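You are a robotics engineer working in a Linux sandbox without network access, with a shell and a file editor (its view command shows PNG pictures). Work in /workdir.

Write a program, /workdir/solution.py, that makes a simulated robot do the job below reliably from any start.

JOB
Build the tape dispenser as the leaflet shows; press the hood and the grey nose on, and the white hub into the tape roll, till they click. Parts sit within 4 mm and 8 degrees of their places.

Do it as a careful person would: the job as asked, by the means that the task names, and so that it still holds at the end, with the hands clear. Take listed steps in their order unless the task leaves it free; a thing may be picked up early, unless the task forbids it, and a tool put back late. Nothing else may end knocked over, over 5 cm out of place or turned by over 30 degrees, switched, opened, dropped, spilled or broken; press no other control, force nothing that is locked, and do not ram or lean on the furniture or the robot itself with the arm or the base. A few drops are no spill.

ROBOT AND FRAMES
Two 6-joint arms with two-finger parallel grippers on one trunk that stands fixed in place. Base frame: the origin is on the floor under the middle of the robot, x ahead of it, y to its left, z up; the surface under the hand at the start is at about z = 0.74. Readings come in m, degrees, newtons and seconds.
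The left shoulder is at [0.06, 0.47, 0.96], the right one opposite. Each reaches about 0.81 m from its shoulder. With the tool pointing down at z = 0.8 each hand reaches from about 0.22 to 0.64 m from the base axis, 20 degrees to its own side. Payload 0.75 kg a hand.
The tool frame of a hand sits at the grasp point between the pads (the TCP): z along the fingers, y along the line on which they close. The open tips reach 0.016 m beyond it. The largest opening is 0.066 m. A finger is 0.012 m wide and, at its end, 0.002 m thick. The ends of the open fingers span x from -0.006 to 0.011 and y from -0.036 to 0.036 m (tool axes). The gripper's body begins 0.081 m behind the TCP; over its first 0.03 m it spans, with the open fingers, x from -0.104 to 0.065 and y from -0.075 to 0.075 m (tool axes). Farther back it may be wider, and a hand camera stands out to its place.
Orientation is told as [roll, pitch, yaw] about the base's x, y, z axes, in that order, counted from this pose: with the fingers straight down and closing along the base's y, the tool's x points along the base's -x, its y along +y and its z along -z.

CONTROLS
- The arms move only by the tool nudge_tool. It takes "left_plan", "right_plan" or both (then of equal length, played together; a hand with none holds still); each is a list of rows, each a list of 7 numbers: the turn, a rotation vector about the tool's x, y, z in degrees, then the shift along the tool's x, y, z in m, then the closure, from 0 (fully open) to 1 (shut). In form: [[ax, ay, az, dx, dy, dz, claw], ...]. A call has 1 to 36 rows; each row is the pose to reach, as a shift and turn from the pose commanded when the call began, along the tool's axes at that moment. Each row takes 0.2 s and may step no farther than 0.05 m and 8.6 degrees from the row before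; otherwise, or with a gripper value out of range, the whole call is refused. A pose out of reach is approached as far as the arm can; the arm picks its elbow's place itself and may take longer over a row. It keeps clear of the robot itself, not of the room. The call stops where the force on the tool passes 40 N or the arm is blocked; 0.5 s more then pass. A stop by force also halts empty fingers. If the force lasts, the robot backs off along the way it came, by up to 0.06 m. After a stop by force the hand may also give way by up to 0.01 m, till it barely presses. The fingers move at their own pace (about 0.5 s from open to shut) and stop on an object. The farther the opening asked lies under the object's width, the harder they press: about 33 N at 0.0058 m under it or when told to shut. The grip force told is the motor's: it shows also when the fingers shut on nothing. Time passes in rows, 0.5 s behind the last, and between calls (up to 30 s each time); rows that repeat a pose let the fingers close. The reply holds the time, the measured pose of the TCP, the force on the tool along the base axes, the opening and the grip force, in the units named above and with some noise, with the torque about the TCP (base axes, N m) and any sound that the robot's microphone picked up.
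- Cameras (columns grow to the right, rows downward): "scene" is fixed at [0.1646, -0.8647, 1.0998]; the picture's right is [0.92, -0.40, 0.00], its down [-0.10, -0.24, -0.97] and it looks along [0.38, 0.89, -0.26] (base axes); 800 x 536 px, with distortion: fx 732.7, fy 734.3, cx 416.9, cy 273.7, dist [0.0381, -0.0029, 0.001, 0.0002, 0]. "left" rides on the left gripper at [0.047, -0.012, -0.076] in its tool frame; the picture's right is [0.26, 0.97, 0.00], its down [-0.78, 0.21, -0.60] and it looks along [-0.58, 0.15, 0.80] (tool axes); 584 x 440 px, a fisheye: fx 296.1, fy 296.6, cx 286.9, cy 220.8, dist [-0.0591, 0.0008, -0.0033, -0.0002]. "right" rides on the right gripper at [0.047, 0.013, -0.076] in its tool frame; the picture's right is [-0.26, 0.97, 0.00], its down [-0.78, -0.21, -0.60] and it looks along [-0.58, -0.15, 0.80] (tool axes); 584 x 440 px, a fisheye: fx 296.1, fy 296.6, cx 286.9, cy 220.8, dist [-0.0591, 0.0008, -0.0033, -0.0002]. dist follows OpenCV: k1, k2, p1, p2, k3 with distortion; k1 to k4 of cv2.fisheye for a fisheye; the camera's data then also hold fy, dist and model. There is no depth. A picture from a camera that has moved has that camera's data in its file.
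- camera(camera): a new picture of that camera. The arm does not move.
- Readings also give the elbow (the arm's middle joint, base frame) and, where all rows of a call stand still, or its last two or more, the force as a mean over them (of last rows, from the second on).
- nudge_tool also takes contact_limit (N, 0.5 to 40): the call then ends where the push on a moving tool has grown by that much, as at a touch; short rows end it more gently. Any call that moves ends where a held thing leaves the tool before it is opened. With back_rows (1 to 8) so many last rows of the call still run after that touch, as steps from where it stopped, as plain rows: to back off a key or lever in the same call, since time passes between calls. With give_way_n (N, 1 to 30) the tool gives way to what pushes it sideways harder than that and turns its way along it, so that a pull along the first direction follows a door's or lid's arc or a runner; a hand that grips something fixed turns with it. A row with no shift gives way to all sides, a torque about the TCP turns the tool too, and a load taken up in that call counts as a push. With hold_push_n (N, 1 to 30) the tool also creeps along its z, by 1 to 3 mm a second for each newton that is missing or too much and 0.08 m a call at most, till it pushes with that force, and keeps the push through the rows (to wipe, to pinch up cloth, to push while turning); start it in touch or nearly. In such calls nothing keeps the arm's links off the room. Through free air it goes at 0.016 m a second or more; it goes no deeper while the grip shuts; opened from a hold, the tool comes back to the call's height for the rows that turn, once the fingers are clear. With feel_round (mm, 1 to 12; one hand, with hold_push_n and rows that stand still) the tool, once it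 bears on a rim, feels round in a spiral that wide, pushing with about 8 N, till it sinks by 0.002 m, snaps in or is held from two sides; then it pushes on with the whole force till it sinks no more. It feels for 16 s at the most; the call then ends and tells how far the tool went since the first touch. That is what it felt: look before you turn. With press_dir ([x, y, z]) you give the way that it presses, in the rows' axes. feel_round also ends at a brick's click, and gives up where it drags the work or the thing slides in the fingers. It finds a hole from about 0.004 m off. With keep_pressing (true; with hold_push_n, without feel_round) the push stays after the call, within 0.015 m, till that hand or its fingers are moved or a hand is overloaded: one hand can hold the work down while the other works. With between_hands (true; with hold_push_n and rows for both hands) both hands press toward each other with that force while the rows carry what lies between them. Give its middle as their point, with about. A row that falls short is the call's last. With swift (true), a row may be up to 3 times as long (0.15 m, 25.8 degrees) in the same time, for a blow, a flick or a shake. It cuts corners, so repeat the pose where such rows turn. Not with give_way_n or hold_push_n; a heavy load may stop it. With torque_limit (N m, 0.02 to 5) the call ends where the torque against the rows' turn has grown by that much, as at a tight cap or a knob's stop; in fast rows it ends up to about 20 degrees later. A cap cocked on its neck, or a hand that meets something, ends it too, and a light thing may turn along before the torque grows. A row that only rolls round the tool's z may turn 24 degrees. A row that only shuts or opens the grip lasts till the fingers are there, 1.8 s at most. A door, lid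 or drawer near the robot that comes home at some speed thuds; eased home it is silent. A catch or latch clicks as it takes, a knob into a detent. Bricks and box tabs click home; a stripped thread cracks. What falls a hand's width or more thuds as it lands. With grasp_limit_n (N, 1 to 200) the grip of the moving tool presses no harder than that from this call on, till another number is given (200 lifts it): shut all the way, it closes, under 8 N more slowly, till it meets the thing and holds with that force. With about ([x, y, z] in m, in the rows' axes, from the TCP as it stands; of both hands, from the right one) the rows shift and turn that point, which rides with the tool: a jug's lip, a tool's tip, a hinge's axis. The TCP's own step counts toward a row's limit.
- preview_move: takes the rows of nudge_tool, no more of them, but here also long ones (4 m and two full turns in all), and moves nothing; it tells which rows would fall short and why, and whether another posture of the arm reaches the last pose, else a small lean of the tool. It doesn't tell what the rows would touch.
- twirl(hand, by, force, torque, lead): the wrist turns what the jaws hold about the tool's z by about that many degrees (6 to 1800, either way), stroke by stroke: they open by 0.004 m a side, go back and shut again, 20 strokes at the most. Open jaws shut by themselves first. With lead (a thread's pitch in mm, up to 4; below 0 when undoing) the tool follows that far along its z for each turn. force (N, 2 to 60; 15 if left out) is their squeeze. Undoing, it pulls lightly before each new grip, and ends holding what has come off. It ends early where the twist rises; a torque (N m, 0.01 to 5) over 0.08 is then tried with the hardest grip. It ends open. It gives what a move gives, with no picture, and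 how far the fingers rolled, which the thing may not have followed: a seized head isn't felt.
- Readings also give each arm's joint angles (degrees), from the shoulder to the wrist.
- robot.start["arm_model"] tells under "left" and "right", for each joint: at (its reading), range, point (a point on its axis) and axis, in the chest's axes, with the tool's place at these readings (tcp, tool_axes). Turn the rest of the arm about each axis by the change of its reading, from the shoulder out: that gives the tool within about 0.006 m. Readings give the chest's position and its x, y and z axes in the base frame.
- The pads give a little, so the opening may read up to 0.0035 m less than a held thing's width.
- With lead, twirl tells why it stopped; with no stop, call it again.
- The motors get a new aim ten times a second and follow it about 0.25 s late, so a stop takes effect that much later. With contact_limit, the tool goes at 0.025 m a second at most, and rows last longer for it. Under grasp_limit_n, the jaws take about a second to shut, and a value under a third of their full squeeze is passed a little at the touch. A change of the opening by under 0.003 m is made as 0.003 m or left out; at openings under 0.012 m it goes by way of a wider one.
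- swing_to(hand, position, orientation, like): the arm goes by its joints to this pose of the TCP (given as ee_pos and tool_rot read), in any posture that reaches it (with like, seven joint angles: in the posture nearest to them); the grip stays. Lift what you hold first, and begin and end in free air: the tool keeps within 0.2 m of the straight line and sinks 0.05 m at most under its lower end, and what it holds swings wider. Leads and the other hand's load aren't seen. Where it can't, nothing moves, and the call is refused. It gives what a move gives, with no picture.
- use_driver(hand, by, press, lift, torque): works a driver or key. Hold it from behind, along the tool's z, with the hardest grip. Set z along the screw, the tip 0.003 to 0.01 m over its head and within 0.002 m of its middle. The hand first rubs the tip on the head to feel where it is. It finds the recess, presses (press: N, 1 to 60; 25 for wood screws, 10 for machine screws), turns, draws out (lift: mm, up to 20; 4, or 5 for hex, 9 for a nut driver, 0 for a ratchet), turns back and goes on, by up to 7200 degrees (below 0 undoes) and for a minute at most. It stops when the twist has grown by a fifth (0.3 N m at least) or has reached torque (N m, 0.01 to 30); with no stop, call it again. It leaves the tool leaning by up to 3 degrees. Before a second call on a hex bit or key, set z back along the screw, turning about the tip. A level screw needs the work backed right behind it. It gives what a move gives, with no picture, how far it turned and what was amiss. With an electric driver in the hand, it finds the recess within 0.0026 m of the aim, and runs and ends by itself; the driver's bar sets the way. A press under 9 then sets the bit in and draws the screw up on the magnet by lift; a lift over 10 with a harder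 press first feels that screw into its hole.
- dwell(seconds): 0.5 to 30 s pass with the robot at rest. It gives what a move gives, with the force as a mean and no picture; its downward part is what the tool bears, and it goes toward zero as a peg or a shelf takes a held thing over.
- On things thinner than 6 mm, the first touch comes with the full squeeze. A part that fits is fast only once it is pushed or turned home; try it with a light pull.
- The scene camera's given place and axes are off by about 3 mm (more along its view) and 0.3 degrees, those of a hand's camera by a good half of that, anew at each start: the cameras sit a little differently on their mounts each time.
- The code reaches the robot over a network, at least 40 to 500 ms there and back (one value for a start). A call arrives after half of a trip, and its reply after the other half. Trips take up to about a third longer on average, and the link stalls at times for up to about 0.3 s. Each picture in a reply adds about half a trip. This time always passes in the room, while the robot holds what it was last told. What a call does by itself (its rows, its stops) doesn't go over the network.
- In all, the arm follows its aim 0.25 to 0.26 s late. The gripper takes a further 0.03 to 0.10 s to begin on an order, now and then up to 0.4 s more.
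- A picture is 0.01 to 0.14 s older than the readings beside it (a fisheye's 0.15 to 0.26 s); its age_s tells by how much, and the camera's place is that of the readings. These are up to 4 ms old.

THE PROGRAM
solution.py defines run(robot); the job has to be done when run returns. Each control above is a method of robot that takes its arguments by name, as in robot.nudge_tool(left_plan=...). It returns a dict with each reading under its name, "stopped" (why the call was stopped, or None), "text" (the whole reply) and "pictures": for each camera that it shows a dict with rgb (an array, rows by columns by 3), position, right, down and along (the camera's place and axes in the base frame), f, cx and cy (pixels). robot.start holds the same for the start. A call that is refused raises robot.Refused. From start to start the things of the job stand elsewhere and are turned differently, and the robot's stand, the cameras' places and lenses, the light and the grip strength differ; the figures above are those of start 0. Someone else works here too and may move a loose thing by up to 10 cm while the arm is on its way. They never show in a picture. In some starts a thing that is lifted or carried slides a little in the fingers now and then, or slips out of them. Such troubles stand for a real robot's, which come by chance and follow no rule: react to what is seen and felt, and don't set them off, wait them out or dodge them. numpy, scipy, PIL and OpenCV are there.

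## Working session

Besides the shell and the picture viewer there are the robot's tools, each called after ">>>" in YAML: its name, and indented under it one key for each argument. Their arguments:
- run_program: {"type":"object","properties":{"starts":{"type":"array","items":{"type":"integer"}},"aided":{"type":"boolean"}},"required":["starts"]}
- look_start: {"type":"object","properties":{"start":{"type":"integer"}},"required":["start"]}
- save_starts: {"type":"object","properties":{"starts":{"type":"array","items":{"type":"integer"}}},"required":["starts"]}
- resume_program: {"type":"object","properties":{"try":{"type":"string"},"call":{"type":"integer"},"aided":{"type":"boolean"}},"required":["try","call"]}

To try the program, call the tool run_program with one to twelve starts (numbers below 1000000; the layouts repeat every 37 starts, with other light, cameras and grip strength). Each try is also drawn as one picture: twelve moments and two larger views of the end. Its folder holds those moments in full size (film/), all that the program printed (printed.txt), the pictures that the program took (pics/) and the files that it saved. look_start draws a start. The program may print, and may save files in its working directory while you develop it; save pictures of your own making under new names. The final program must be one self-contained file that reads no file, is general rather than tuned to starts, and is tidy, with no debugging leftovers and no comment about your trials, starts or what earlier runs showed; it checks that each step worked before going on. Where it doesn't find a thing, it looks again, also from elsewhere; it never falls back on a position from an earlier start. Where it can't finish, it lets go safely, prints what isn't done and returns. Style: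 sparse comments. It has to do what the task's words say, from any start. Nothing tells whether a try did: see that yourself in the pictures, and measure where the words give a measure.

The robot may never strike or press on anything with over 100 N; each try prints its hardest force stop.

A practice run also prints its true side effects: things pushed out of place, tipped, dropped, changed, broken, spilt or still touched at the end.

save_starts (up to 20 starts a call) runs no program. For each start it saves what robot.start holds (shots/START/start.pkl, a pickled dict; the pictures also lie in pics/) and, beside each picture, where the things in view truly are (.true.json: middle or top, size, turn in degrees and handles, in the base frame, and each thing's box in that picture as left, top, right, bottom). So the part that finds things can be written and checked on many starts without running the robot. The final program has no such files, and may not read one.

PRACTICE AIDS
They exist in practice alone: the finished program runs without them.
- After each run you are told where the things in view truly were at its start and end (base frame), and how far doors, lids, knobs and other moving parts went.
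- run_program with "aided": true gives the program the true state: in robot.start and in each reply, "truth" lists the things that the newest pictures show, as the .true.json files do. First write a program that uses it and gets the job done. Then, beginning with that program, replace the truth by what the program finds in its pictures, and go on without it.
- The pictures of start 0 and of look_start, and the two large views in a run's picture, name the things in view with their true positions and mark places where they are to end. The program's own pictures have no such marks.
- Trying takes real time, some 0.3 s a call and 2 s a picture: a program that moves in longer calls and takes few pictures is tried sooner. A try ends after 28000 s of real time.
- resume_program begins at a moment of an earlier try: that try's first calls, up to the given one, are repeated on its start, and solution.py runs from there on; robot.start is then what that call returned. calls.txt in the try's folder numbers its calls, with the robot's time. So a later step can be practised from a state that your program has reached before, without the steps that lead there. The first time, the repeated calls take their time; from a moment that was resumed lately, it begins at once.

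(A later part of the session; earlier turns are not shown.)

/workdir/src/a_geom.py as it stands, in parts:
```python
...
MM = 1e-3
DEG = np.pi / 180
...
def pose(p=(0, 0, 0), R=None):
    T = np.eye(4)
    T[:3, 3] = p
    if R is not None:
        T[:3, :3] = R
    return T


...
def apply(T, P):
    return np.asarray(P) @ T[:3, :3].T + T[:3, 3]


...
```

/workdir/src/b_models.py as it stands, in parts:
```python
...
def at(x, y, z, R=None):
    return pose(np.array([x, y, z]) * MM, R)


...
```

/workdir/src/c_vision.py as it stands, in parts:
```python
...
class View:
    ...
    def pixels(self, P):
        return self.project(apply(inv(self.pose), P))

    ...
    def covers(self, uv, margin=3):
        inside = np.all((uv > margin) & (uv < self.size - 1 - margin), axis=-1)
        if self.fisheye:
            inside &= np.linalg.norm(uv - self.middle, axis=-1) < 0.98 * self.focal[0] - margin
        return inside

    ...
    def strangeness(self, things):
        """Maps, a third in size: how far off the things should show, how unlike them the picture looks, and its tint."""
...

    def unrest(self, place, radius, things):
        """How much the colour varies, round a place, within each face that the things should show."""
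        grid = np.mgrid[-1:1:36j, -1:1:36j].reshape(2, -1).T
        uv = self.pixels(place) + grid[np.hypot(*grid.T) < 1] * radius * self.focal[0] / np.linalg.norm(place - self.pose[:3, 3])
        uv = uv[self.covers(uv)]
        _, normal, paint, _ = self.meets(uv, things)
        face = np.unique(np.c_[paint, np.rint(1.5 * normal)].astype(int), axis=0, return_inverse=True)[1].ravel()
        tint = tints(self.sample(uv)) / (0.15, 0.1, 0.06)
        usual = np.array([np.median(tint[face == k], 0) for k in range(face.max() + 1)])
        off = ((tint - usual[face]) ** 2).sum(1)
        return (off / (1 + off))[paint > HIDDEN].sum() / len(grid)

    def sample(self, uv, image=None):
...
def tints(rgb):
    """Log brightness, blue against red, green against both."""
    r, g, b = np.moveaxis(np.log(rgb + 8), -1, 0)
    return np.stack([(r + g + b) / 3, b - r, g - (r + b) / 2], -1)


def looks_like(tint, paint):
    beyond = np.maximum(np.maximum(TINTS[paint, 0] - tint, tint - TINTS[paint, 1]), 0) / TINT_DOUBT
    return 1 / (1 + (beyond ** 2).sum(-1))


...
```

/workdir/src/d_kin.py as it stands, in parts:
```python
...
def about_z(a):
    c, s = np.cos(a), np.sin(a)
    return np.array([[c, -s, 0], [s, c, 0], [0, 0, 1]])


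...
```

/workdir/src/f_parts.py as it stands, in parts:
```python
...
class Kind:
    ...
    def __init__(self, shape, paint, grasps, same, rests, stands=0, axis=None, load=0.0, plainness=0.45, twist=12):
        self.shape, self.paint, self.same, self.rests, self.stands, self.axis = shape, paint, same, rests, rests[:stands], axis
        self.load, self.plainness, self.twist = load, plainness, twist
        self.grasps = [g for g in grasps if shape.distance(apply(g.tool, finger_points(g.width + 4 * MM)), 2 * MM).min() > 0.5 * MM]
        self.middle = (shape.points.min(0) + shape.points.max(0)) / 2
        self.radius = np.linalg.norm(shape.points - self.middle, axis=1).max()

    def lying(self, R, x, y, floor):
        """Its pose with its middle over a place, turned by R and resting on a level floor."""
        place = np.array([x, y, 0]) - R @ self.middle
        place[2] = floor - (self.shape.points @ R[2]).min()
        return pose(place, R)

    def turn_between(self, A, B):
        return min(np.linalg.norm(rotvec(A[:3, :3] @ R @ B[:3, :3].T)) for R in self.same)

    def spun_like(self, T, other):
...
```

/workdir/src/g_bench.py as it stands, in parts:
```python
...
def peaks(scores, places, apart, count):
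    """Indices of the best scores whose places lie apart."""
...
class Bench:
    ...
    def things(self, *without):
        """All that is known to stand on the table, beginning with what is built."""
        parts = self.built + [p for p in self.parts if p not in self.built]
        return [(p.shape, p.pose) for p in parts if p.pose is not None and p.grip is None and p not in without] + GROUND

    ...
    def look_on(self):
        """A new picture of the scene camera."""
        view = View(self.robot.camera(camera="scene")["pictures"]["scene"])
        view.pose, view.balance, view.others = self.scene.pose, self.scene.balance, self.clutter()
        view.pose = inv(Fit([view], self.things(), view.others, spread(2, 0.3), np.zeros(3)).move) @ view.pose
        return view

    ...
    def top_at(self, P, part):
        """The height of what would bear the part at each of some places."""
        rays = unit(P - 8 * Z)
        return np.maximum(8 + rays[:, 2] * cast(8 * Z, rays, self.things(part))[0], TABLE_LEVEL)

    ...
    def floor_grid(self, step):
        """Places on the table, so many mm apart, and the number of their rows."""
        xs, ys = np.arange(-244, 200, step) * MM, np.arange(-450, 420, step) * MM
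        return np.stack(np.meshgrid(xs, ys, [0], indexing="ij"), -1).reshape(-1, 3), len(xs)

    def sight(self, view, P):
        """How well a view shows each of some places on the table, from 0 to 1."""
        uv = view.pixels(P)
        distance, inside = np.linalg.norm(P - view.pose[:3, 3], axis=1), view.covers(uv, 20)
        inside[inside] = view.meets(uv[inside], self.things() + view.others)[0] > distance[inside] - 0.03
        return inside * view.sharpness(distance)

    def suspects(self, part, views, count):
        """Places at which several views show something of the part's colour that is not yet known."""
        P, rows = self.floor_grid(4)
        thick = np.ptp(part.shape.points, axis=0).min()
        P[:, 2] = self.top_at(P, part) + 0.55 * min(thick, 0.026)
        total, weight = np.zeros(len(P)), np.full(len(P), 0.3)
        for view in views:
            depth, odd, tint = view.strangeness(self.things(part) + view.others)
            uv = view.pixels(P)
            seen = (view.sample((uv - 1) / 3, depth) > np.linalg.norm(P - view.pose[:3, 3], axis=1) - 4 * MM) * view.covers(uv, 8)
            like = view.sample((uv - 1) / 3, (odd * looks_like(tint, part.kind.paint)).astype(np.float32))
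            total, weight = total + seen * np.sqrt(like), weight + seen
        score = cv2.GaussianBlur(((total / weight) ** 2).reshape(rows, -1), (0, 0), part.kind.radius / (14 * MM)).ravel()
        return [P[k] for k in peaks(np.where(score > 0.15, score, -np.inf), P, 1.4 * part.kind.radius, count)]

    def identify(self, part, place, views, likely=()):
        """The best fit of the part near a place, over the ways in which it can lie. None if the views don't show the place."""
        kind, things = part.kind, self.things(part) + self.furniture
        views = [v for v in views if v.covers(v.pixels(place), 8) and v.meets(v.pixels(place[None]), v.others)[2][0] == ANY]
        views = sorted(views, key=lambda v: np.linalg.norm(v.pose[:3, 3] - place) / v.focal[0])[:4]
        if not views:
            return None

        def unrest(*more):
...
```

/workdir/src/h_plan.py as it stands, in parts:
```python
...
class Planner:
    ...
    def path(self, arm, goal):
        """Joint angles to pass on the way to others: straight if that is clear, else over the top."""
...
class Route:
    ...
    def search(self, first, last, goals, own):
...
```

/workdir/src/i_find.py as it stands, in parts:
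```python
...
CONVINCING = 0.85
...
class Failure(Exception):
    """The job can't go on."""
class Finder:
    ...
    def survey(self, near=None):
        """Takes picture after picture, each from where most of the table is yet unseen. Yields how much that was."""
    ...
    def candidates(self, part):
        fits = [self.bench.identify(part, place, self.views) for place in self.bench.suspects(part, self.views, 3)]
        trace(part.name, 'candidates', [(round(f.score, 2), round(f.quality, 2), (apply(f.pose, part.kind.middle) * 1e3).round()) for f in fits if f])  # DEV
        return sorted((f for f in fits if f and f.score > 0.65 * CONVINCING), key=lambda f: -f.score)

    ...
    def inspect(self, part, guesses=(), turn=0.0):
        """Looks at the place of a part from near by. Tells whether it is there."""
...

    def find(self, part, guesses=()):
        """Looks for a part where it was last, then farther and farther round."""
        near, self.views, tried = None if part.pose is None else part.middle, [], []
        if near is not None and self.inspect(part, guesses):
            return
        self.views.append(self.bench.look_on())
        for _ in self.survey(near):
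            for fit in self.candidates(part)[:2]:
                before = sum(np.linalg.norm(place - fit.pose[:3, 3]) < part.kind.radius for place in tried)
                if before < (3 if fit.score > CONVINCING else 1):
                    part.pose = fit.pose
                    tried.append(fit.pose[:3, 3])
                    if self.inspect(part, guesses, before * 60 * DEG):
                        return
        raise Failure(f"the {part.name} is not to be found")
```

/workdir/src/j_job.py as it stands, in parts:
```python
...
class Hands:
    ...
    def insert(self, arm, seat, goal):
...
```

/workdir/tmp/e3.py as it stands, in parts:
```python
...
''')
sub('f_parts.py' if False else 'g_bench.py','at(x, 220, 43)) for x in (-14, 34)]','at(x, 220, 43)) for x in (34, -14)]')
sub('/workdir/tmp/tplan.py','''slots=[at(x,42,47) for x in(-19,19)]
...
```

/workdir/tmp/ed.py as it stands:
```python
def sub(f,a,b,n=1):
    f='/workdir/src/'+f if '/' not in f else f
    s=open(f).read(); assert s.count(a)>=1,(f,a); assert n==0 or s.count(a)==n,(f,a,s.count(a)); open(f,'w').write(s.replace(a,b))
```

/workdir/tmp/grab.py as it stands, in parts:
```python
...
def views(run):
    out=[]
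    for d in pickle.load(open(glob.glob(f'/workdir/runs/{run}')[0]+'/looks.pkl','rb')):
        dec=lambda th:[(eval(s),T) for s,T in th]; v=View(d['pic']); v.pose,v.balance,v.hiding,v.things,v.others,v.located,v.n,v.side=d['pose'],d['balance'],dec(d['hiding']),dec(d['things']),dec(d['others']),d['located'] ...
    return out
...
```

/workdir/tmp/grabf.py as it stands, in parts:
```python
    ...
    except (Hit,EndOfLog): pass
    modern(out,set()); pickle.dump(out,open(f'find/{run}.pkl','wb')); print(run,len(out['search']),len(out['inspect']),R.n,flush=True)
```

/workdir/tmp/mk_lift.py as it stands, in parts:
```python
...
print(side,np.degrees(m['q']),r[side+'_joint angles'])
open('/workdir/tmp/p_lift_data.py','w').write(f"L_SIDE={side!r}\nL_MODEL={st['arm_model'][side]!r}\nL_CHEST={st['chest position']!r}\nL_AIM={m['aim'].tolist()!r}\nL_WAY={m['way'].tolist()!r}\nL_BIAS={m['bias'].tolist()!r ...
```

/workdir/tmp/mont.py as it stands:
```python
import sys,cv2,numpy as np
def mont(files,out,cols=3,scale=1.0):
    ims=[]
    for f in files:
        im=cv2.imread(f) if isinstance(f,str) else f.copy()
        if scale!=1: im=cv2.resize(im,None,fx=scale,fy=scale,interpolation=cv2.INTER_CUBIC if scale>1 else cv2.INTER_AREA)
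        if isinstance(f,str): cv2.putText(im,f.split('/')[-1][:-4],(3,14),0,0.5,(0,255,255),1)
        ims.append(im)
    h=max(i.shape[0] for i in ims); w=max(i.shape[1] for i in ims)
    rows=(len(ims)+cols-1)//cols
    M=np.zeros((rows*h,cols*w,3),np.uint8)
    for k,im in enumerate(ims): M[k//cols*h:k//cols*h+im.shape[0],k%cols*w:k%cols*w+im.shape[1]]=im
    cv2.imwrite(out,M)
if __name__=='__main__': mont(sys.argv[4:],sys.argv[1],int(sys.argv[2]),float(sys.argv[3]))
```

```bash
cd /workdir && cut -c1-200 runs/019_start163/trace.txt | grep -v '  press\|survey' | head -70; grep -c . runs/019_start163/trace.txt
```

```text
#16/p6 hood candidates [(np.float64(0.9), 0.6, array([-156., -315.,   21.])), (np.float64(0.18), 0.11, array([119.,  31.,  21.])), (np.float64(0.05), 0.06, array([  68., -307.,   24.]))]
#16/p6 weight candidates [(np.float64(0.98), 0.66, array([110.,  41.,  15.])), (np.float64(1.23), 0.76, array([  55., -296.,   18.])), (np.float64(0.23), 0.17, array([-106.,  220.,   20.]))]
#16/p6 weight candidates [(np.float64(0.98), 0.66, array([110.,  41.,  15.])), (np.float64(0.23), 0.17, array([-106.,  220.,   20.])), (np.float64(0.46), 0.3, array([-215.,  -23.,    9.]))]
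#16/p6 nose candidates [(np.float64(1.17), 0.75, array([-213.,  -15.,   -1.])), (np.float64(0.46), 0.12, array([-96., 232.,  14.])), (np.float64(0.53), 0.13, array([-140.,  225.,   12.]))]
#23/p8  inspect weight 2 (np.float64(1.23), np.float64(0.39), 0.74, 349, array([ 0.25, -0.04,  0.06, -0.22,  0.73,  0.37]))
#23/p8 weight route 4.2 0 [('left', 24, False, 'seat', 45)]
#25/p9   confirm 0.93 125 [ 0.14  0.01  0.07  0.22 -0.16 -0.26] loc 0.73
#28/p10   at grasp [ 0.78  0.97 -0.43 -0.1   0.32 -0.03]
#30/p11   grip 0.78 173  [ 0.35 -0.24 -0.67  0.89 -0.71 -1.71] loc 0.75 gap 0.0236
Trying again, as the left arm was stopped on its way.
#31/p11 TROUBLE the left arm was stopped on its way
The weight has fallen.
#39/p13  inspect weight 2 (np.float64(0.31), np.float64(0.0), 0.14, 339, array([ -4.9 ,  -3.79,   3.43, -68.77, 137.75,   8.36]))
#42/p15 weight candidates [(np.float64(1.26), 0.76, array([108.,   2.,  11.])), (np.float64(0.23), 0.13, array([-108.,  226.,   20.])), (np.float64(-0.0), 0.29, array([  45., -337.,   26.]))]
#46/p17  inspect weight 2 (np.float64(1.29), np.float64(0.3), 0.76, 358, array([  -0.15,    0.01,   -0.14,  -60.58,   -0.44, -169.13]))
#46/p17 weight route 12.3 0 [('left', 36, False, 'board', 55), ('right', 40, False, 'board', 0), ('right', 40, False, 'seat', 40)]
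#49/p18   confirm 0.85 140 [ 0.06 -0.05  0.02  0.09 -0.05 -0.3 ] loc 0.79
#52/p19   at grasp [ 0.1   0.56 -0.03 -0.07 -0.27  0.34]
#54/p20   grip 0.65 118  [-0.16 -0.03 -0.27 -0.21  0.27  0.22] loc 0.88 gap 0.0355
#56/p21   grip 0.8 105  [-0.03  0.01  0.06 -0.02 -0.01 -0.03] loc 0.77 gap 0.0355
#56/p21 weight route 9.5 1 [('left', 36, False, 'board', 56), ('right', 40, False, 'board', 0), ('right', 40, False, 'seat', 40)]
#61/p22   grip 0.83 125  [ 0.01 -0.    0.16 -0.05 -0.08  0.02] loc 0.58 gap 0.0355
#66/p23   confirm 0.89 151 [-0.3   0.02 -0.05 -0.14 -0.14 -0.76] loc 0.56
#66/p23 weight route 4.6 0 [('right', 40, False, 'board', 0), ('right', 40, False, 'seat', 40)]
#69/p24   confirm 0.92 170 [-0.53  0.42 -0.07 -0.46  0.24  0.03] loc 0.71
#72/p25   at grasp [-0.81 -0.56  0.66  0.23  0.23  0.19]
#74/p26   grip 0.79 167  [-0.15 -0.09  0.65 -0.02 -0.91  0.1 ] loc 0.71 gap 0.0395
#76/p27   grip 0.8 205 SLID [ 0.34  0.03  0.49 -0.21  2.46 -0.11] loc 0.75 gap 0.0395
#76/p27 weight route 4.3 1 [('right', 40, False, 'board', 1), ('right', 40, False, 'seat', 40)]
Trying again, as the right arm was stopped on its way.
#77/p27 TROUBLE the right arm was stopped on its way
The weight has fallen.
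#83/p29  inspect weight 2 (np.float64(1.44), np.float64(0.55), 0.88, 359, array([  -1.35,    5.83,   -0.58,   -1.08,   -0.92, -169.14]))
#83/p29 weight route 3.5 0 [('right', 40, False, 'seat', 40)]
#87/p30   confirm 0.85 129 [ 0.17 -0.09  0.07  0.01 -0.76 -0.18] loc 0.7
#90/p31   at grasp [-1.04 -1.33  0.35  0.29  0.11 -0.16]
#92/p32   grip 0.75 135  [-0.24 -0.11 -0.11 -0.71  0.81 -0.14] loc 0.66 gap 0.0395
#94/p33   grip 0.63 137  [-0.03  0.06  0.06 -0.01  0.05  0.  ] loc 0.76 gap 0.0395
#94/p33 weight route 1.8 1 [('right', 40, False, 'seat', 39)]
#98/p34   grip 0.69 175  [-0.17 -0.1   0.22 -0.19 -0.22  0.05] loc 0.62 gap 0.0395
#100/p35   grip 0.71 175  [ 0.01 -0.02  0.18 -0.01 -0.04 -0.24] loc 0.62 gap 0.0395
#100/p35   hover [-0.47  1.19 16.38  0.27 -0.06  0.05] foot [0.46 1.3 ] servo [-0.46 -0.06 -2.  ]
#102/p36   grip 0.72 176  [-0.05 -0.07  0.13 -0.01 -0.05 -0.16] loc 0.6 gap 0.0395
#102/p36   hover [-0.36  0.61 16.5  -0.08  0.1  -0.02] foot [0.4  0.59] servo [-0.09 -0.08 -1.62]
#103/p36   sunk [-0.03 -0.87  9.19 -0.01  0.   -0.  ] [2.11 1.99 2.  ] 
#104/p36   sunk [ 0.92  0.13  0.67 -0.05  0.15 -0.21] [-12.64 -10.46   4.3 ] 
#107/p37   confirm 0.84 123 [ 1.05  0.48  0.17 -0.4  -0.3   0.42] loc 0.54
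#107/p37  seated [ 0.62  0.15  0.17 -0.4  -0.3   0.27] False
#113/p39  inspect weight 2 (np.float64(1.3), np.float64(0.33), 0.79, 335, array([  0.07,   0.06,   0.08, 175.49,  40.01,   0.06]))
#113/p39 weight route 5.1 0 [('right', 40, False, 'board', 20), ('left', 40, False, 'seat', 40)]
#115/p40   confirm 0.9 164 [ 0.12  0.21 -0.23 -0.04 -0.22 -0.49] loc 0.69
#118/p41   at grasp [-1.25  2.39  0.02 -0.05 -0.14  0.01]
#122/p42   at grasp [-0.53 -0.51  0.16 -0.09  0.1   0.19]
#124/p43   grip 0.77 169  [ 0.28 -0.18  0.28  0.14 -0.4   0.17] loc 0.55 gap 0.0395
#126/p44   grip 0.86 205  [ 0.1   0.02 -0.09 -0.08  0.14 -0.07] loc 0.62 gap 0.0395
#126/p44 weight route 4.6 1 [('right', 40, False, 'board', 20), ('left', 40, False, 'seat', 40)]
#133/p45   grip 0.84 201 SLID [ 2.78 -0.01  5.3  -0.49  0.5  -0.  ] loc 0.62 gap 0.0395
#138/p46   confirm 0.91 164 [ 1.56  0.85 -0.3  -0.02 -0.09 -1.27] loc 0.59
#138/p46 weight route 2.9 0 [('left', 40, False, 'seat', 30)]
#142/p47   confirm 0.84 144 [-0.09 -0.14  0.52  0.39 -0.66 -0.14] loc 0.64
#145/p48   at grasp [ 0.57  2.5   0.57 -0.01  0.36  0.18]
#149/p49   at grasp [ 0.68  1.29  1.15 -0.23  0.34 -0.34]
#151/p50   grip 0.76 120  [ 0.12 -0.03 -0.29  0.83  0.83  0.53] loc 0.58 gap 0.0395
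#153/p51   grip 0.84 120  [-0.03  0.03  0.17  0.07  0.06  0.02] loc 0.66 gap 0.0395
#153/p51 weight route 3.2 1 [('left', 40, False, 'seat', 29)]
#158/p52   grip 0.72 120  [ 0.01  0.14  0.02  0.17  0.05 -0.04] loc 0.61 gap 0.0395
#160/p53   grip 0.58 120  [-0.32  0.12  0.3   0.07  0.04 -0.13] loc 0.56 gap 0.0395
#160/p53   hover [-2.33  0.51 18.54  0.05  0.51  0.19] foot [2.53 0.59] servo [-1.67  0.86  0.94]
#162/p54   grip 0.59 120  [ 0.04 -0.02  0.02  0.07  0.03 -0.11] loc 0.55 gap 0.0395
#162/p54   hover [-0.95 -1.17 16.62 -0.11  0.11  0.32] foot [1.05 1.32] servo [-0.19 -0.9  -0.25]
269
```

```bash
cd /workdir/tmp && cat g1.log g2.log; pgrep -af grabf; cat nb.py | head -30
```

```text
019_start173 18 2 101
019_start160 4 4 187
019_start162 4 4 172
019_start163 5 7 292
019_start165 4 4 139
019_start167 4 4 160
018_start113 5 5 175
018_start114 5 5 236
018_start116 20 10 815
018_start118 6 5 203
018_start119 4 4 153
018_start120 5 6 173
019_start149 18 5 179
019_start153 4 4 192
019_start169 4 4 194
019_start170 4 4 207
019_start175 6 6 216
019_start179 4 4 194
018_start122 5 6 236
018_start129 5 6 372
018_start131 4 4 180
018_start135 4 4 209
018_start140 6 8 380
018_start147 5 5 219
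from nv import *
RUNS=sorted(f[5:-4] for f in glob.glob('nose/*.pkl'))
def bench_for(e):
    b=Bench(None)
    for p,(name,T) in zip(b.parts,e['state'][0]): p.pose=T
    b.furniture=e['state'][1]; return b
def true_pose(run):
    t=truth(run)
    if t is None: return None
    c,yaw,tilt=t
    az=yaw*DEG
    z=np.array([np.cos(az)*np.sin(tilt*DEG),np.sin(az)*np.sin(tilt*DEG),np.cos(tilt*DEG)])
    x=unit(np.cross(Z,z)); return pose(c*MM,np.array([x,np.cross(z,x),z]).T)
def err(T,G): return round(np.linalg.norm(T[:3,3]-G[:3,3])*1e3,1),round(np.degrees(angle_between(T[:3,2],G[:3,2]))),round(np.degrees(np.arccos(min(1,abs(T[:3,0]@G[:3,0])))))
if __name__=='__main__':
  for run in RUNS:
    D=load(run); G=true_pose(run); e=[e for e in D['ident'] if e['likely']][0]
    if G is None: print(run,'no truth',desc(e['got'][0])); continue
    b=bench_for(e); views=e['views']; things=b.things(b.nose)+b.furniture
    un=lambda *m: sum(v.unrest(e['place'],1.25*b.nose.kind.radius,[*m,*things]) for v in views)
    s=''
    for T in (e['got'][0],b.fit_part(b.nose,G,views,spread(2,3)).pose):
        f=b.fit_part(b.nose,T,views,spread(0.5,1),1)
        s+=f" | {err(f.pose,G)} q {f.quality:.2f} n {f.count} gain {1-un((NOSE,f.pose))/un():.2f} seam {seam_clarity(f.pose,views):.2f} clr {b.clearance(b.nose,f.pose)*1e3:.1f}"
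    print(run[-8:],s)
```

```bash
cd /workdir/tmp && cat > fb.py <<'EOF'
from dev import *
RUNS=sorted(f[5:-4] for f in glob.glob('/workdir/tmp/find/*.pkl'.replace('/workdir/tmp/','')))
def load(run):
    D=pickle.load(open(f'find/{run}.pkl','rb'))
    for e in D['search']+D['inspect']:
        for v in e['views']: v.rgb=v.rgb.astype(np.float32)
    return D
_B=Bench(None)
def bench_for(e):
    b=_B
    for p,(name,T) in zip(b.parts,e['state'][0]): p.pose=T
    b.furniture=e['state'][1]; b.built=[b.parts[k] for k in e['state'][2]]; return b,b.parts[e['k']]
EXTRA={'019_start173':{2:[at(30,-250,20)],1:[at(30,-250,20)]},'019_start149':{4:[at(6,-356,-1),at(-35,-405,-1)]}}
def truths(run,D,e):
    """poses that the part (or its twin) was later or earlier seen at"""
    b,part=bench_for(e); ks=[1,2] if e['k'] in(1,2) else [e['k']]
    T=[i['got'] for i in D['inspect'] if i['k'] in ks and i['got'] is not None]+[t for k in ks for t in EXTRA.get(run,{}).get(k,[])]
    known=[p.middle for p in b.parts if p is not part and p.pose is not None]
    return [m for m in (apply(t,part.kind.middle) for t in T) if min(np.linalg.norm(m-k) for k in known)>0.012]
def colour_map(b,part,views,P,rows):
    thick=np.ptp(part.shape.points,axis=0).min(); P=P+Z*0.55*min(thick,0.026)
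    total,weight=np.zeros(len(P)),np.full(len(P),0.3); seens=[]
    for view in views:
        depth,odd,tint=view.strangeness(b.things(part)+view.others); uv=view.pixels(P)
        seen=(view.sample((uv-1)/3,depth)>np.linalg.norm(P-view.pose[:3,3],axis=1)-4*MM)*view.covers(uv,8)
        like=view.sample((uv-1)/3,(odd*looks_like(tint,part.kind.paint)).astype(np.float32))
        total,weight=total+seen*np.sqrt(like),weight+seen; seens.append(seen)
    return cv2.GaussianBlur(((total/weight)**2).reshape(rows,-1),(0,0),part.kind.radius/(14*MM)).ravel(),seens
if __name__=='__main__':
  for run in RUNS[int(sys.argv[1])::2]:
    D=load(run); s=run[-8:]
    for e in D['search'][:4]+D['search'][4:][:3]+D['search'][7:][-1:]:
        b,part=bench_for(e); G=truths(run,D,e); P,rows=b.floor_grid(4); P[:,2]=b.top_at(P,part); C,_=colour_map(b,part,e['views'],P,rows)
        pk=peaks(C,P,1.4*part.kind.radius,12); d=[min([9]+[np.linalg.norm((P[k]-g)[:2]) for g in G]) for k in pk]
        r=next((i for i,x in enumerate(d) if x<0.03),None); c=max([0]+[C[np.linalg.norm((P-g)[:,:2],axis=1).argmin()] for g in G])
        s+=f" | {part.name[0]} r{r} {0 if r is None else d[r]*1e3:.0f}mm c{c:.2f} {(C>0.1).mean()*100:.0f}%"
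    print(s,flush=True)
EOF
cat both.sh; time (python3 fb.py 0 > a.log & python3 fb.py 1 > b.log; wait); cat a.log b.log
```

```text
#!/bin/bash
# both.sh script mode starts...: splits the starts over two processes
s=$1; m=$2; shift 2; a=(); b=(); i=0
for x in "$@"; do if (( i % 2 )); then b+=($x); else a+=($x); fi; i=$((i+1)); done
python3 $s $m ${a[@]} > a1.txt 2>&1 & python3 $s $m ${b[@]} > a2.txt 2>&1; wait; sort -s -n a1.txt a2.txtTraceback (most recent call last):
  File "/workdir/tmp/fb.py", line 33, in <module>
    b,part=bench_for(e); G=truths(run,D,e); P,rows=b.floor_grid(4); P[:,2]=b.top_at(P,part); C,_=colour_map(b,part,e['views'],P,rows)
                                                                                                 ~~~~~~~~~~^^^^^^^^^^^^^^^^^^^^^^^^^^
  File "/workdir/tmp/fb.py", line 24, in colour_map
    depth,odd,tint=view.strangeness(b.things(part)+view.others); uv=view.pixels(P)
                   ~~~~~~~~~~~~~~~~^^^^^^^^^^^^^^^^^^^^^^^^^^^^
  File "/workdir/src/c_vision.py", line 87, in strangeness
    odd = cv2.erode((1 - looks_like(tint, paint)).astype(np.float32), np.ones((2, 2)))
                         ~~~~~~~~~~^^^^^^^^^^^^^
  File "/workdir/src/c_vision.py", line 238, in looks_like
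    beyond = np.maximum(np.maximum(TINTS[paint, 0] - tint, tint - TINTS[paint, 1]), 0) / TINT_DOUBT
                                   ~~~~~^^^^^^^^^^
IndexError: index 12 is out of bounds for axis 0 with size 12
Traceback (most recent call last):
  File "/workdir/tmp/fb.py", line 33, in <module>
    b,part=bench_for(e); G=truths(run,D,e); P,rows=b.floor_grid(4); P[:,2]=b.top_at(P,part); C,_=colour_map(b,part,e['views'],P,rows)
                                                                                                 ~~~~~~~~~~^^^^^^^^^^^^^^^^^^^^^^^^^^
  File "/workdir/tmp/fb.py", line 24, in colour_map
    depth,odd,tint=view.strangeness(b.things(part)+view.others); uv=view.pixels(P)
                   ~~~~~~~~~~~~~~~~^^^^^^^^^^^^^^^^^^^^^^^^^^^^
  File "/workdir/src/c_vision.py", line 87, in strangeness
    odd = cv2.erode((1 - looks_like(tint, paint)).astype(np.float32), np.ones((2, 2)))
                         ~~~~~~~~~~^^^^^^^^^^^^^
  File "/workdir/src/c_vision.py", line 238, in looks_like
    beyond = np.maximum(np.maximum(TINTS[paint, 0] - tint, tint - TINTS[paint, 1]), 0) / TINT_DOUBT
                                   ~~~~~^^^^^^^^^^
IndexError: index 12 is out of bounds for axis 0 with size 12

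real	0m2.179s
user	0m3.636s
sys	0m0.406s
```

```bash
cd /workdir/tmp && python3 - <<'EOF'
s=open('fb.py').read()
s=s.replace("""        for v in e['views']: v.rgb=v.rgb.astype(np.float32)
""","""        for v in e['views']:
            v.rgb=v.rgb.astype(np.float32)
            for sh,T in v.hiding+v.others:
                for so in sh.solids: so.paint=min(so.paint,11)
""")
open('fb.py','w').write(s)
EOF
cat > two.sh <<'EOF'
#!/bin/bash
s=$1; shift; python3 $s 0 "$@" > a.log 2>&1 & python3 $s 1 "$@" > b.log 2>&1; wait; cat a.log b.log
EOF
chmod +x two.sh; time ./two.sh fb.py
```

```text
start113 | h r0 4mm c0.86 9% | w r1 2mm c0.79 16% | w r0 2mm c0.79 14% | n r0 6mm c0.79 21% | w r0 2mm c0.73 10%
start116 | h r0 1mm c0.85 13% | w r0 3mm c0.84 19% | w r0 4mm c0.82 17% | n r0 8mm c0.60 29% | n r0 2mm c0.73 17% | n r0 4mm c0.76 18% | n rNone 0mm c0.14 17% | n r10 28mm c0.11 21%
start119 | h r0 4mm c0.82 8% | w r0 2mm c0.81 15% | w r0 3mm c0.80 12% | n r0 1mm c0.78 19%
start122 | h r0 1mm c0.86 10% | w r0 10mm c0.79 15% | w r0 6mm c0.76 14% | n r0 9mm c0.62 21% | w r0 1mm c0.76 11%
start131 | h r0 2mm c0.82 8% | w r0 3mm c0.79 15% | w r0 5mm c0.74 13% | n r0 3mm c0.80 25%
start140 | h r0 6mm c0.83 7% | w r1 9mm c0.85 13% | w r0 5mm c0.83 12% | n r0 13mm c0.69 18% | w r0 1mm c0.77 9% | n r0 6mm c0.76 15%
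start149 | h r0 2mm c0.85 10% | w r0 1mm c0.87 21% | w r0 4mm c0.84 20% | n r2 26mm c0.37 33% | n r0 14mm c0.40 20% | n r3 21mm c0.33 22% | n r3 21mm c0.33 23% | n r0 21mm c0.50 27%
start160 | h r0 2mm c0.88 6% | w r0 7mm c0.86 11% | w r0 7mm c0.86 10% | n r0 6mm c0.72 17%
start163 | h r0 3mm c0.80 9% | w r0 7mm c0.80 20% | w r0 7mm c0.80 19% | n r0 8mm c0.64 32% | w r0 0mm c0.82 13%
start167 | h r0 1mm c0.81 7% | w r0 4mm c0.79 14% | w r0 4mm c0.79 13% | n r0 4mm c0.63 20%
start170 | h r0 6mm c0.84 7% | w r0 3mm c0.81 15% | w r0 4mm c0.80 14% | n r0 2mm c0.82 21%
start175 | h r0 7mm c0.85 14% | w r0 2mm c0.78 18% | w r0 2mm c0.78 16% | n r0 6mm c0.54 24% | n r0 10mm c0.49 13% | n r0 10mm c0.51 16%
start114 | h r0 2mm c0.78 7% | w r0 5mm c0.83 14% | w rNone 0mm c0.01 13% | n r0 11mm c0.55 21% | w r0 8mm c0.76 22%
start118 | h r0 5mm c0.82 6% | w r0 0mm c0.82 13% | w r0 0mm c0.82 12% | n rNone 0mm c0.02 19% | n r0 14mm c0.30 13% | n r0 11mm c0.39 14%
start120 | h r0 2mm c0.81 8% | w r0 2mm c0.84 12% | w r0 2mm c0.82 11% | n r0 3mm c0.82 20% | n r0 2mm c0.79 13%
start129 | h r0 3mm c0.82 14% | w r0 3mm c0.81 18% | w r0 15mm c0.65 17% | n r0 15mm c0.51 28% | n r0 4mm c0.73 17%
start135 | h r0 4mm c0.84 10% | w r0 2mm c0.82 19% | w r0 2mm c0.80 17% | n r0 3mm c0.86 22%
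start147 | h rNone 0mm c0.05 12% | w r0 1mm c0.81 18% | w r0 4mm c0.80 16% | n r0 3mm c0.82 21% | h r0 13mm c0.64 2%
start153 | h r0 1mm c0.85 12% | w r0 5mm c0.85 17% | w r0 5mm c0.85 15% | n r0 8mm c0.64 23%
start162 | h r0 6mm c0.86 9% | w r0 4mm c0.86 15% | w r0 4mm c0.84 14% | n r0 0mm c0.84 21%
start165 | h r0 6mm c0.81 7% | w r0 1mm c0.81 13% | w r0 1mm c0.77 11% | n r0 9mm c0.72 20%
start169 | h r0 3mm c0.82 9% | w r0 2mm c0.84 16% | w r0 2mm c0.81 14% | n r0 1mm c0.84 24%
start173 | h rNone 0mm c0.00 9% | w r0 3mm c0.85 16% | w r1 27mm c0.10 14% | n rNone 0mm c0.00 21% | w r11 22mm c0.07 11% | w r9 28mm c0.11 11% | w r6 26mm c0.11 8% | w r2 26mm c0.15 7%
start179 | h r0 5mm c0.83 8% | w r0 3mm c0.82 13% | w r0 3mm c0.82 12% | n r0 3mm c0.82 19%
real	0m41.689s
user	1m18.298s
sys	0m0.761s
```

```bash
cd /workdir/tmp && cat > fs.py <<'EOF'
from fb import *
def edge_field(view,paint,blur):
    dx,dy=(cv2.Sobel(view.rgb,-1,*d,scale=0.25) for d in ((1,0),(0,1)))
    xx,yy,xy=((a*b).sum(2) for a,b in ((dx,dx),(dy,dy),(dx,dy)))
    slope=xx+yy+1e-6
    like=cv2.dilate(looks_like(tints(cv2.blur(view.rgb,(2,2)))-view.balance,paint).astype(np.float32),np.ones((5,5)))
    merit=like/(slope+(view.rgb.mean(2)*0.06+5)**2)*slope/cv2.dilate(slope,np.ones((3,3)))
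    return cv2.GaussianBlur(np.dstack([(yy-xx)*merit,-2*xy*merit]),(0,0),blur)*blur*1.25
def outline_match(view,paint,middles,edges,tolerance):
    uv=view.pixels(middles); sight=(middles-view.pose[:3,3]).astype(np.float32)
    J=(np.stack([view.pixels(middles+a*MM)-uv for a in (X,Y,Z)],1)/MM).astype(np.float32)
    field=edge_field(view,paint,max(1,tolerance*view.focal[0]/np.percentile(np.linalg.norm(sight,axis=1),25)))
    out=[]
    for E in edges:
        front1,front2=sight@E[:,6:9].T<0,sight@E[:,9:12].T<0
        f=view.sample(uv[:,None].astype(np.float32)+E[:,:3]@J,field); run=E[:,3:6]@J; a,b=run[...,0],run[...,1]
        length=np.hypot(a,b)+1e-9; w=(front1|front2)*np.where(front1&front2,np.float32(CREASE),np.float32(1))
        out.append((w*np.minimum(((a*a-b*b)*f[...,0]+2*a*b*f[...,1])/length,CAP*length)).sum(1)/(w*length).sum(1))
    return np.array(out).T
CREASE=0.5; CAP=0.7
def templates(kind,step=20,n=40):
    E=kind.shape.edges; E=E[(E[:,6:9]*E[:,9:12]).sum(1)<0.9]
    hull=ConvexHull(kind.shape.points).equations; E=E[(E[:,:3]@hull[:,:3].T+hull[:,3]).max(1)>-1.5*MM]
    E=E[np.linspace(0,len(E)-1,n).astype(int)]
    turns=[about_z(a*DEG)@R for R,period in kind.rests for a in range(0,period,step)]
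    return turns,[np.c_[apply(kind.lying(R,0,0,0),E[:,:3]),(E[:,3:12].reshape(-1,3)@R.T).reshape(-1,9)].astype(np.float32) for R in turns]
if __name__=='__main__':
  for run in RUNS[int(sys.argv[1])::2]:
    if sys.argv[2:] and run[-3:] not in sys.argv[2:]: continue
    D=load(run); s=run[-3:]
    for e in D['search'][:4][::(1 if '173' in run else 1)]+D['search'][4:][:3]+D['search'][7:][-1:]:
        b,part=bench_for(e); G=truths(run,D,e); P,rows=b.floor_grid(4); P[:,2]=b.top_at(P,part); C,seens=colour_map(b,part,e['views'],P,rows)
        t=time.time(); turns,T=templates(part.kind); total=np.zeros((len(P),len(T))); weight=np.full(len(P),0.3)
        for v,seen in zip(e['views'],seens):
            w=seen*np.clip(v.focal[0]/np.linalg.norm(P-v.pose[:3,3],axis=1)/1500,0,1.5); m=w>0
            if m.any(): total[m]+=w[m,None]*outline_match(v,part.kind.paint,P[m],T,1.7*MM); weight+=w
        E=total.max(1)/weight; t=time.time()-t
        s+=f" |{part.name[0]}"
        for S in (E,E*(C+0.15)**0.5):
            pk=peaks(S,P,1.4*part.kind.radius,12); d=[min([9]+[np.linalg.norm((P[k]-g)[:2]) for g in G]) for k in pk]
            r=next((i for i,x in enumerate(d) if x<0.02),None); f=next(S[k] for k,x in zip(pk,d) if x>0.02)
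            s+=" --" if r is None else f" r{r} {d[r]*1e3:.0f} {S[pk[r]]*100:.0f}/{f*100:.0f}"
    print(s,f'{t:.1f}s',flush=True)
EOF
time ./two.sh fs.py
```

```text
113 |h r0 3 29/27 r0 3 29/11 |w r1 2 32/38 r1 2 31/37 |w r0 2 32/21 r0 2 31/14 |n r0 3 23/18 r0 3 23/11 |w r0 4 26/26 r0 4 24/10 1.1s
116 |h r0 1 28/26 r0 1 28/13 |w r0 1 42/26 r0 1 42/11 |w r0 1 36/26 r0 1 35/11 |n r7 1 18/22 r0 1 16/13 |n r0 2 46/26 r0 2 43/12 |n r0 4 36/21 r0 4 34/13 |n -- -- |n -- -- 10.4s
119 |h r1 2 24/28 r0 2 23/11 |w r0 2 40/22 r0 2 39/19 |w r0 1 28/22 r0 1 27/19 |n r0 1 32/23 r0 1 31/12 7.7s
122 |h r1 1 28/31 r0 1 28/12 |w r0 1 43/25 r0 1 42/12 |w r0 2 25/25 r0 2 24/12 |n r0 2 26/23 r0 2 23/10 |w r0 1 43/20 r0 1 42/10 1.6s
131 |h r0 2 33/26 r0 2 33/10 |w r0 1 47/22 r0 1 45/14 |w r0 2 37/22 r0 2 35/14 |n r0 3 39/25 r0 3 38/13 7.4s
140 |h r0 2 34/26 r0 2 34/10 |w r1 1 38/39 r1 1 38/40 |w r0 1 38/22 r0 1 37/16 |n r0 0 36/24 r0 4 33/12 |w r0 4 27/27 r0 4 26/12 |n r0 3 31/23 r0 3 30/11 2.9s
149 |h r1 2 24/26 r0 2 24/10 |w r0 1 44/21 r0 1 44/10 |w r0 2 31/23 r0 2 31/12 |n r0 3 26/23 r0 10 20/17 |n r0 10 26/21 r0 10 21/13 |n r0 3 30/21 r0 3 20/15 |n r0 3 30/21 r0 3 20/15 |n r0 5 25/21 r0 5 21/15 13.1s
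160 |h r0 2 32/29 r0 2 32/16 |w r0 1 46/28 r0 1 44/15 |w r0 1 44/28 r0 1 44/15 |n r2 4 23/26 r0 4 21/13 8.0s
163 |h r1 4 23/26 r0 4 23/10 |w r0 2 44/21 r0 2 43/14 |w r0 2 25/21 r0 2 25/14 |n r0 2 25/22 r0 2 22/13 |w r2 4 24/27 r0 4 24/12 1.4s
167 |h r1 3 24/27 r0 3 23/10 |w r0 3 37/24 r0 3 35/15 |w r0 5 26/24 r0 5 25/15 |n r0 6 34/22 r0 2 30/12 7.1s
170 |h r0 3 27/26 r0 3 26/10 |w r0 2 41/22 r0 2 40/15 |w r0 2 41/22 r0 2 40/15 |n r0 6 29/23 r0 6 28/15 7.0s
175 |h r0 1 40/25 r0 1 39/12 |w r0 2 43/21 r0 2 42/13 |w r0 2 43/23 r0 2 42/12 |n r0 6 22/19 r0 6 19/12 |n r0 2 24/21 r0 2 18/11 |n r0 7 24/22 r0 7 20/13 2.4s
114 |h r1 2 24/29 r0 2 23/11 |w r0 2 46/40 r0 2 46/39 |w -- -- |n r0 1 34/22 r0 1 29/12 |w r0 1 39/26 r0 1 37/14 1.5s
118 |h r0 1 31/27 r0 1 30/11 |w r0 0 47/19 r0 0 46/12 |w r0 0 47/19 r0 0 46/12 |n -- -- |n -- -- |n -- r0 6 12/10 3.6s
120 |h r0 2 26/21 r0 2 25/8 |w r0 2 39/28 r0 2 39/13 |w r0 2 41/28 r0 2 41/13 |n r0 2 27/23 r0 2 26/13 |n r0 4 37/25 r0 4 35/16 3.0s
129 |h r1 2 23/24 r0 2 23/10 |w r0 2 32/25 r0 2 32/12 |w r0 3 32/25 r0 3 29/12 |n r0 3 25/19 r0 3 20/13 |n r0 1 33/23 r0 1 31/14 3.0s
135 |h r0 3 28/27 r0 3 28/11 |w r0 2 45/21 r0 2 45/13 |w r0 2 43/21 r0 2 42/13 |n r0 2 29/23 r0 2 29/13 7.6s
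147 |h -- -- |w r0 1 34/20 r0 1 33/12 |w r0 2 24/20 r0 2 23/12 |n r0 4 26/21 r0 4 26/12 |h r1 4 22/22 r0 4 19/9 1.2s
153 |h r0 1 28/24 r0 1 28/11 |w r0 1 42/21 r0 1 42/13 |w r0 1 42/21 r0 1 42/13 |n r1 4 21/21 r0 4 19/11 7.1s
162 |h r0 6 31/27 r0 6 31/11 |w r0 1 41/23 r0 1 41/15 |w r0 5 25/23 r0 5 25/15 |n r0 0 38/22 r0 0 38/13 8.0s
165 |h r0 2 29/27 r0 2 29/10 |w r0 1 46/21 r0 1 45/18 |w r0 1 40/21 r0 1 38/18 |n r0 5 25/22 r0 5 23/12 6.9s
169 |h r0 3 28/27 r0 3 27/10 |w r0 2 40/24 r0 2 40/16 |w r0 3 24/24 r0 3 24/16 |n r0 1 35/25 r0 1 35/14 9.1s
173 |h -- -- |w r0 2 38/24 r0 1 27/12 |w r0 2 38/25 r0 4 20/12 |n -- -- |w -- r0 2 11/9 |w r0 2 29/27 r0 2 15/12 |w r0 2 33/27 r0 2 18/12 |w r0 2 35/27 r0 2 20/12 6.1s
179 |h r1 2 28/29 r0 2 28/11 |w r0 2 42/27 r0 2 41/15 |w r0 1 35/27 r0 1 34/15 |n r0 6 31/21 r0 6 30/10 7.3s
real	5m21.466s
user	10m2.598s
sys	0m1.489s
```

```bash
cd /workdir/tmp && cat > /tmp/e2.py <<'EOF'
import sys; sys.path.insert(0,'/workdir/tmp')
from ed import sub
sub('c_vision.py', '''    def unrest(self, place, radius, things):''', '''    def edge_field(self, paint, blur):
        """A map of the edges beside a paint: how plain they are, times the cosine and sine of twice their angle."""
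        dx, dy = (cv2.Sobel(self.rgb, -1, *order, scale=0.25) for order in ((1, 0), (0, 1)))
        xx, yy, xy = ((a * b).sum(2) for a, b in ((dx, dx), (dy, dy), (dx, dy)))
        slope, like = xx + yy + 1e-6, looks_like(tints(cv2.blur(self.rgb, (2, 2))) - self.balance, paint).astype(np.float32)
        merit = cv2.dilate(like, np.ones((5, 5))) / (slope + (self.rgb.mean(2) * 0.06 + 5) ** 2) * slope / cv2.dilate(slope, np.ones((3, 3)))
        return cv2.GaussianBlur(np.dstack([(yy - xx) * merit, -2 * xy * merit]), (0, 0), blur) * np.float32(1.25 * blur)

    def sketch_match(self, kind, places):
        """How well each sketch of a kind agrees with the picture's edges, when set at each of many places."""
        uv, sight = self.pixels(places), (places - self.pose[:3, 3]).astype(np.float32)
        J = np.stack([(self.pixels(places + axis * MM) - uv) / MM for axis in (X, Y, Z)], 1).astype(np.float32)
        field = self.edge_field(kind.paint, max(1, 1.7 * MM * self.focal[0] / np.percentile(np.linalg.norm(sight, axis=1), 25)))
        scores = []
        for edges in kind.sketches:
            front1, front2 = sight @ edges[:, 6:9].T < 0, sight @ edges[:, 9:12].T < 0
            weight = (front1 != front2) + np.float32(0.5) * (front1 & front2)
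            cos, sin = np.moveaxis(self.sample(uv[:, None].astype(np.float32) + edges[:, :3] @ J, field), -1, 0)
            a, b = np.moveaxis(edges[:, 3:6] @ J, -1, 0)
            length = np.hypot(a, b) + 1e-9
            scores.append((weight * np.minimum(((a * a - b * b) * cos + 2 * a * b * sin) / length, 0.7 * length)).sum(1) / (weight * length).sum(1))
        return np.array(scores).T

    def unrest(self, place, radius, things):''')
sub('f_parts.py', '''        self.radius = np.linalg.norm(shape.points - self.middle, axis=1).max()
''', '''        self.radius = np.linalg.norm(shape.points - self.middle, axis=1).max()
        self.sketches = [self.sketch(about_z(a * DEG) @ R) for R, period in rests for a in range(0, period, 20)]

    def sketch(self, R):
        """Some of its outer edges as it lies over the origin, turned by R."""
        edges, hull = self.shape.edges, ConvexHull(self.shape.points).equations
        outer = (edges[:, :3] @ hull[:, :3].T + hull[:, 3]).max(1) > -1.5 * MM
        edges = edges[outer & ((edges[:, 6:9] * edges[:, 9:12]).sum(1) < 0.9)]
        edges = edges[np.linspace(0, len(edges) - 1, 40).astype(int)]
        return np.c_[apply(self.lying(R, 0, 0, 0), edges[:, :3]), (edges[:, 3:12].reshape(-1, 3) @ R.T).reshape(-1, 9)].astype(np.float32)
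''')
s=open('/workdir/src/g_bench.py').read()
a=s.index('    def suspects('); b=s.index('    def identify(')
s=s[:a]+'''    def suspects(self, part, views, count):
        """Places at which the views show the part's colour and outline, where nothing is known to be."""
        kind, (floor, rows) = part.kind, self.floor_grid(4)
        floor[:, 2] = self.top_at(floor, part)
        P = floor + Z * 0.55 * min(np.ptp(part.shape.points, axis=0).min(), 0.026)
        colour, seen, sizes = 0.0, [], []
        for view in views:
            depth, odd, tint = view.strangeness(self.things(part) + view.others)
            uv, distance = view.pixels(P), np.linalg.norm(P - view.pose[:3, 3], axis=1)
            seen.append((view.sample((uv - 1) / 3, depth) > distance - 4 * MM) * view.covers(uv, 8))
            sizes.append(seen[-1] * np.minimum(view.focal[0] / distance / 1500, 1.5))
            colour += seen[-1] * np.sqrt(view.sample((uv - 1) / 3, (odd * looks_like(tint, kind.paint)).astype(np.float32)))
        colour = cv2.GaussianBlur(((colour / (0.3 + sum(seen))) ** 2).reshape(rows, -1), (0, 0), kind.radius / (14 * MM)).ravel()
        outline = np.zeros((len(P), len(kind.sketches)))
        for view, size in zip(views, sizes):
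            some = np.flatnonzero(size * (colour > 0.03))
            if len(some):
                outline[some] += size[some, None] * view.sketch_match(kind, floor[some])
        score = outline.max(1) / (0.3 + sum(sizes)) * np.sqrt(colour + 0.15)
        return [P[k] for k in peaks(np.where(score > max(0.05, 0.4 * score.max()), score, -np.inf), P, 1.4 * kind.radius, count)]

'''+s[b:]
open('/workdir/src/g_bench.py','w').write(s)
s=open('/workdir/src/i_find.py').read()
a=s.index('    def find(self')
s=s[:a]+'''    def search(self, part, near, guesses):
        """Looks farther and farther round a place, till something is much like the part."""
        tried = []
        for _ in itertools.chain([None], self.survey(near)):
            for fit in self.candidates(part)[:2]:
                if fit.score > CONVINCING:
                    part.pose = fit.pose
                    return
                if all(np.linalg.norm(place - fit.pose[:3, 3]) > 8 * MM for place in tried):
                    part.pose = fit.pose
                    tried.append(fit.pose[:3, 3])
                    if self.inspect(part, guesses):
                        return

    def find(self, part, guesses=()):
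        """Looks for a part where it was last, then elsewhere, till it is sure."""
        for attempt in range(5):
            self.views, near = [], None if part.pose is None else part.middle
            if near is None or not self.inspect(part, guesses, attempt * 60 * DEG):
                self.views.append(self.bench.look_on())
                self.search(part, near, guesses)
            if part.sure:
                return
        raise Failure(f"the {part.name} is not to be found")


'''
open('/workdir/src/i_find.py','w').write(s)
EOF
python3 /tmp/e2.py; cat > fc.py <<'EOF'
"""current suspects + identify on all saved searches"""
from fb import *
for run in RUNS[int(sys.argv[1])::2]:
    if sys.argv[2:] and run[-3:] not in sys.argv[2:]: continue
    D=load(run); s=run[-3:]; t=time.time(); n=0
    for e in D['search'][:4]+D['search'][4:][:3]+D['search'][7:][-1:]:
        b,part=bench_for(e); G=truths(run,D,e); n+=1
        fits=[f for f in (b.identify(part,p,e['views']) for p in b.suspects(part,e['views'],3)) if f]
        s+=f" |{part.name[0]} "+' '.join(f"{f.score:.2f}"+(f"*{d*1e3:.0f}" if (d:=min([9]+[np.linalg.norm(apply(f.pose,part.kind.middle)-g) for g in G]))<0.025 else '') for f in fits)
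    print(s,f'{(time.time()-t)/n:.1f}s',flush=True)
EOF
time ./two.sh fc.py
```

```text
113 |h 0.90*0 -0.32 |w 1.43 1.36*0 |w 1.36*0 0.43 |n 1.37*1 0.45 -0.06 |w 1.15*0 6.2s
116 |h 0.88*0 -0.52 |w 1.31*0 1.31*0 |w 1.31*0 |n 1.08*5 0.24 0.32 |n 1.25*2 |n 1.40*4 |n 0.33 0.27 0.55 |n 0.53 0.76 0.61 7.6s
119 |h 0.97*0 |w 1.36*0 1.30*1 0.36 |w 1.30*1 0.36 0.21 |n 1.48*1 6.0s
122 |h 0.96*0 0.02 0.00 |w 1.46*0 1.25*0 |w 1.25*0 0.48 0.00 |n 1.43*0 0.09 0.29 |w 1.45*0 5.2s
131 |h 0.91*0 |w 1.42*0 1.38*0 |w 1.38*0 |n 1.31*1 4.5s
140 |h 0.97*0 |w 1.47 1.52*0 0.19 |w 1.52*0 0.19 |n 1.34*3 |w 1.30*0 0.01 |n 1.38*1 4.8s
149 |h 0.81*0 |w 1.29*0 1.18*0 |w 1.18*0 |n 1.11*2 0.34 0.46*17 |n 1.12*8 0.70 0.46 |n 1.33*2 0.57 0.20 |n 1.33*2 0.57 0.16 |n 0.96*9 0.65 0.65 7.7s
160 |h 0.95*0 0.22 |w 1.47*0 1.52*0 |w 1.47*0 |n 1.16*0 0.50 0.26 6.9s
163 |h 0.89*0 |w 1.26*0 1.05*0 |w 1.05*0 0.46 0.19 |n 1.17*1 0.46 0.26 |w 1.27*0 -0.00 0.31 6.4s
167 |h 0.94*0 -1.74 |w 1.32*1 1.29*0 0.34 |w 1.29*0 0.34 |n 1.19*0 0.40 6.8s
170 |h 0.94*0 |w 1.37*0 1.37*0 |w 1.45*0 |n 1.27*0 0.39 0.49 5.7s
175 |h 0.93*0 |w 1.37*0 1.47*1 |w 1.37*0 |n 1.25*0 0.46 0.67 |n 1.16*1 0.21 0.21 |n 1.02*0 0.12 0.20 5.9s
114 |h 0.90*0 |w 1.47*0 1.42 |w 1.42 |n 1.39*1 0.69 |w 1.61*0 5.2s
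118 |h 0.94*0 |w 1.40*0 1.42*0 |w 1.40*0 |n 1.39 0.33 0.12 |n 0.22 0.26 0.24 |n 0.69*1 0.26 0.24 5.9s
120 |h 0.94*0 |w 1.38*0 1.29*0 |w 1.39*0 |n 1.39*1 0.23 0.06 |n 1.48*1 0.31 6.1s
129 |h 0.87*0 -1.44 -0.35 |w 1.26*0 1.13*1 |w 1.17*1 0.21 |n 1.22*0 0.52 0.56 |n 0.88*0 -0.04 6.8s
135 |h 1.05*0 |w 1.41*0 1.40*0 |w 1.40*0 |n 1.34*1 0.86 0.21 5.7s
147 |h 0.94 -0.54 |w 1.40*0 1.30*0 |w 1.30*0 0.25 1.00 |n 1.31*1 0.82 0.61 |h 0.97*0 5.6s
153 |h 0.92*0 0.00 |w 1.27*0 1.44*1 |w 1.27*0 |n 1.19*0 -0.55 0.34 6.5s
162 |h 0.96*1 |w 1.31*0 1.21*0 |w 1.21*0 0.27 0.13 |n 1.33*0 6.0s
165 |h 0.91*0 |w 1.39*0 1.23*0 |w 1.23*0 0.45 |n 1.48*0 0.36*24 0.20 5.6s
169 |h 0.97*0 |w 1.45*0 1.40*1 0.38 |w 1.40*1 0.38 -0.11 |n 1.37*0 6.4s
173 |h 0.90 |w 1.23*0 1.23*0 0.11 |w 1.23*0 0.11 0.26 |n 1.27 0.65 0.67 |w 1.27*3 0.26 0.15 |w 1.28*0 0.06 0.20 |w 1.26*0 0.21 0.12 |w 1.21*0 0.09 0.13 6.7s
179 |h 0.95*0 |w 1.53*0 1.42*0 |w 1.42*0 0.37 |n 1.48*0 5.3s
real	6m37.987s
user	12m22.572s
sys	0m1.350s
```

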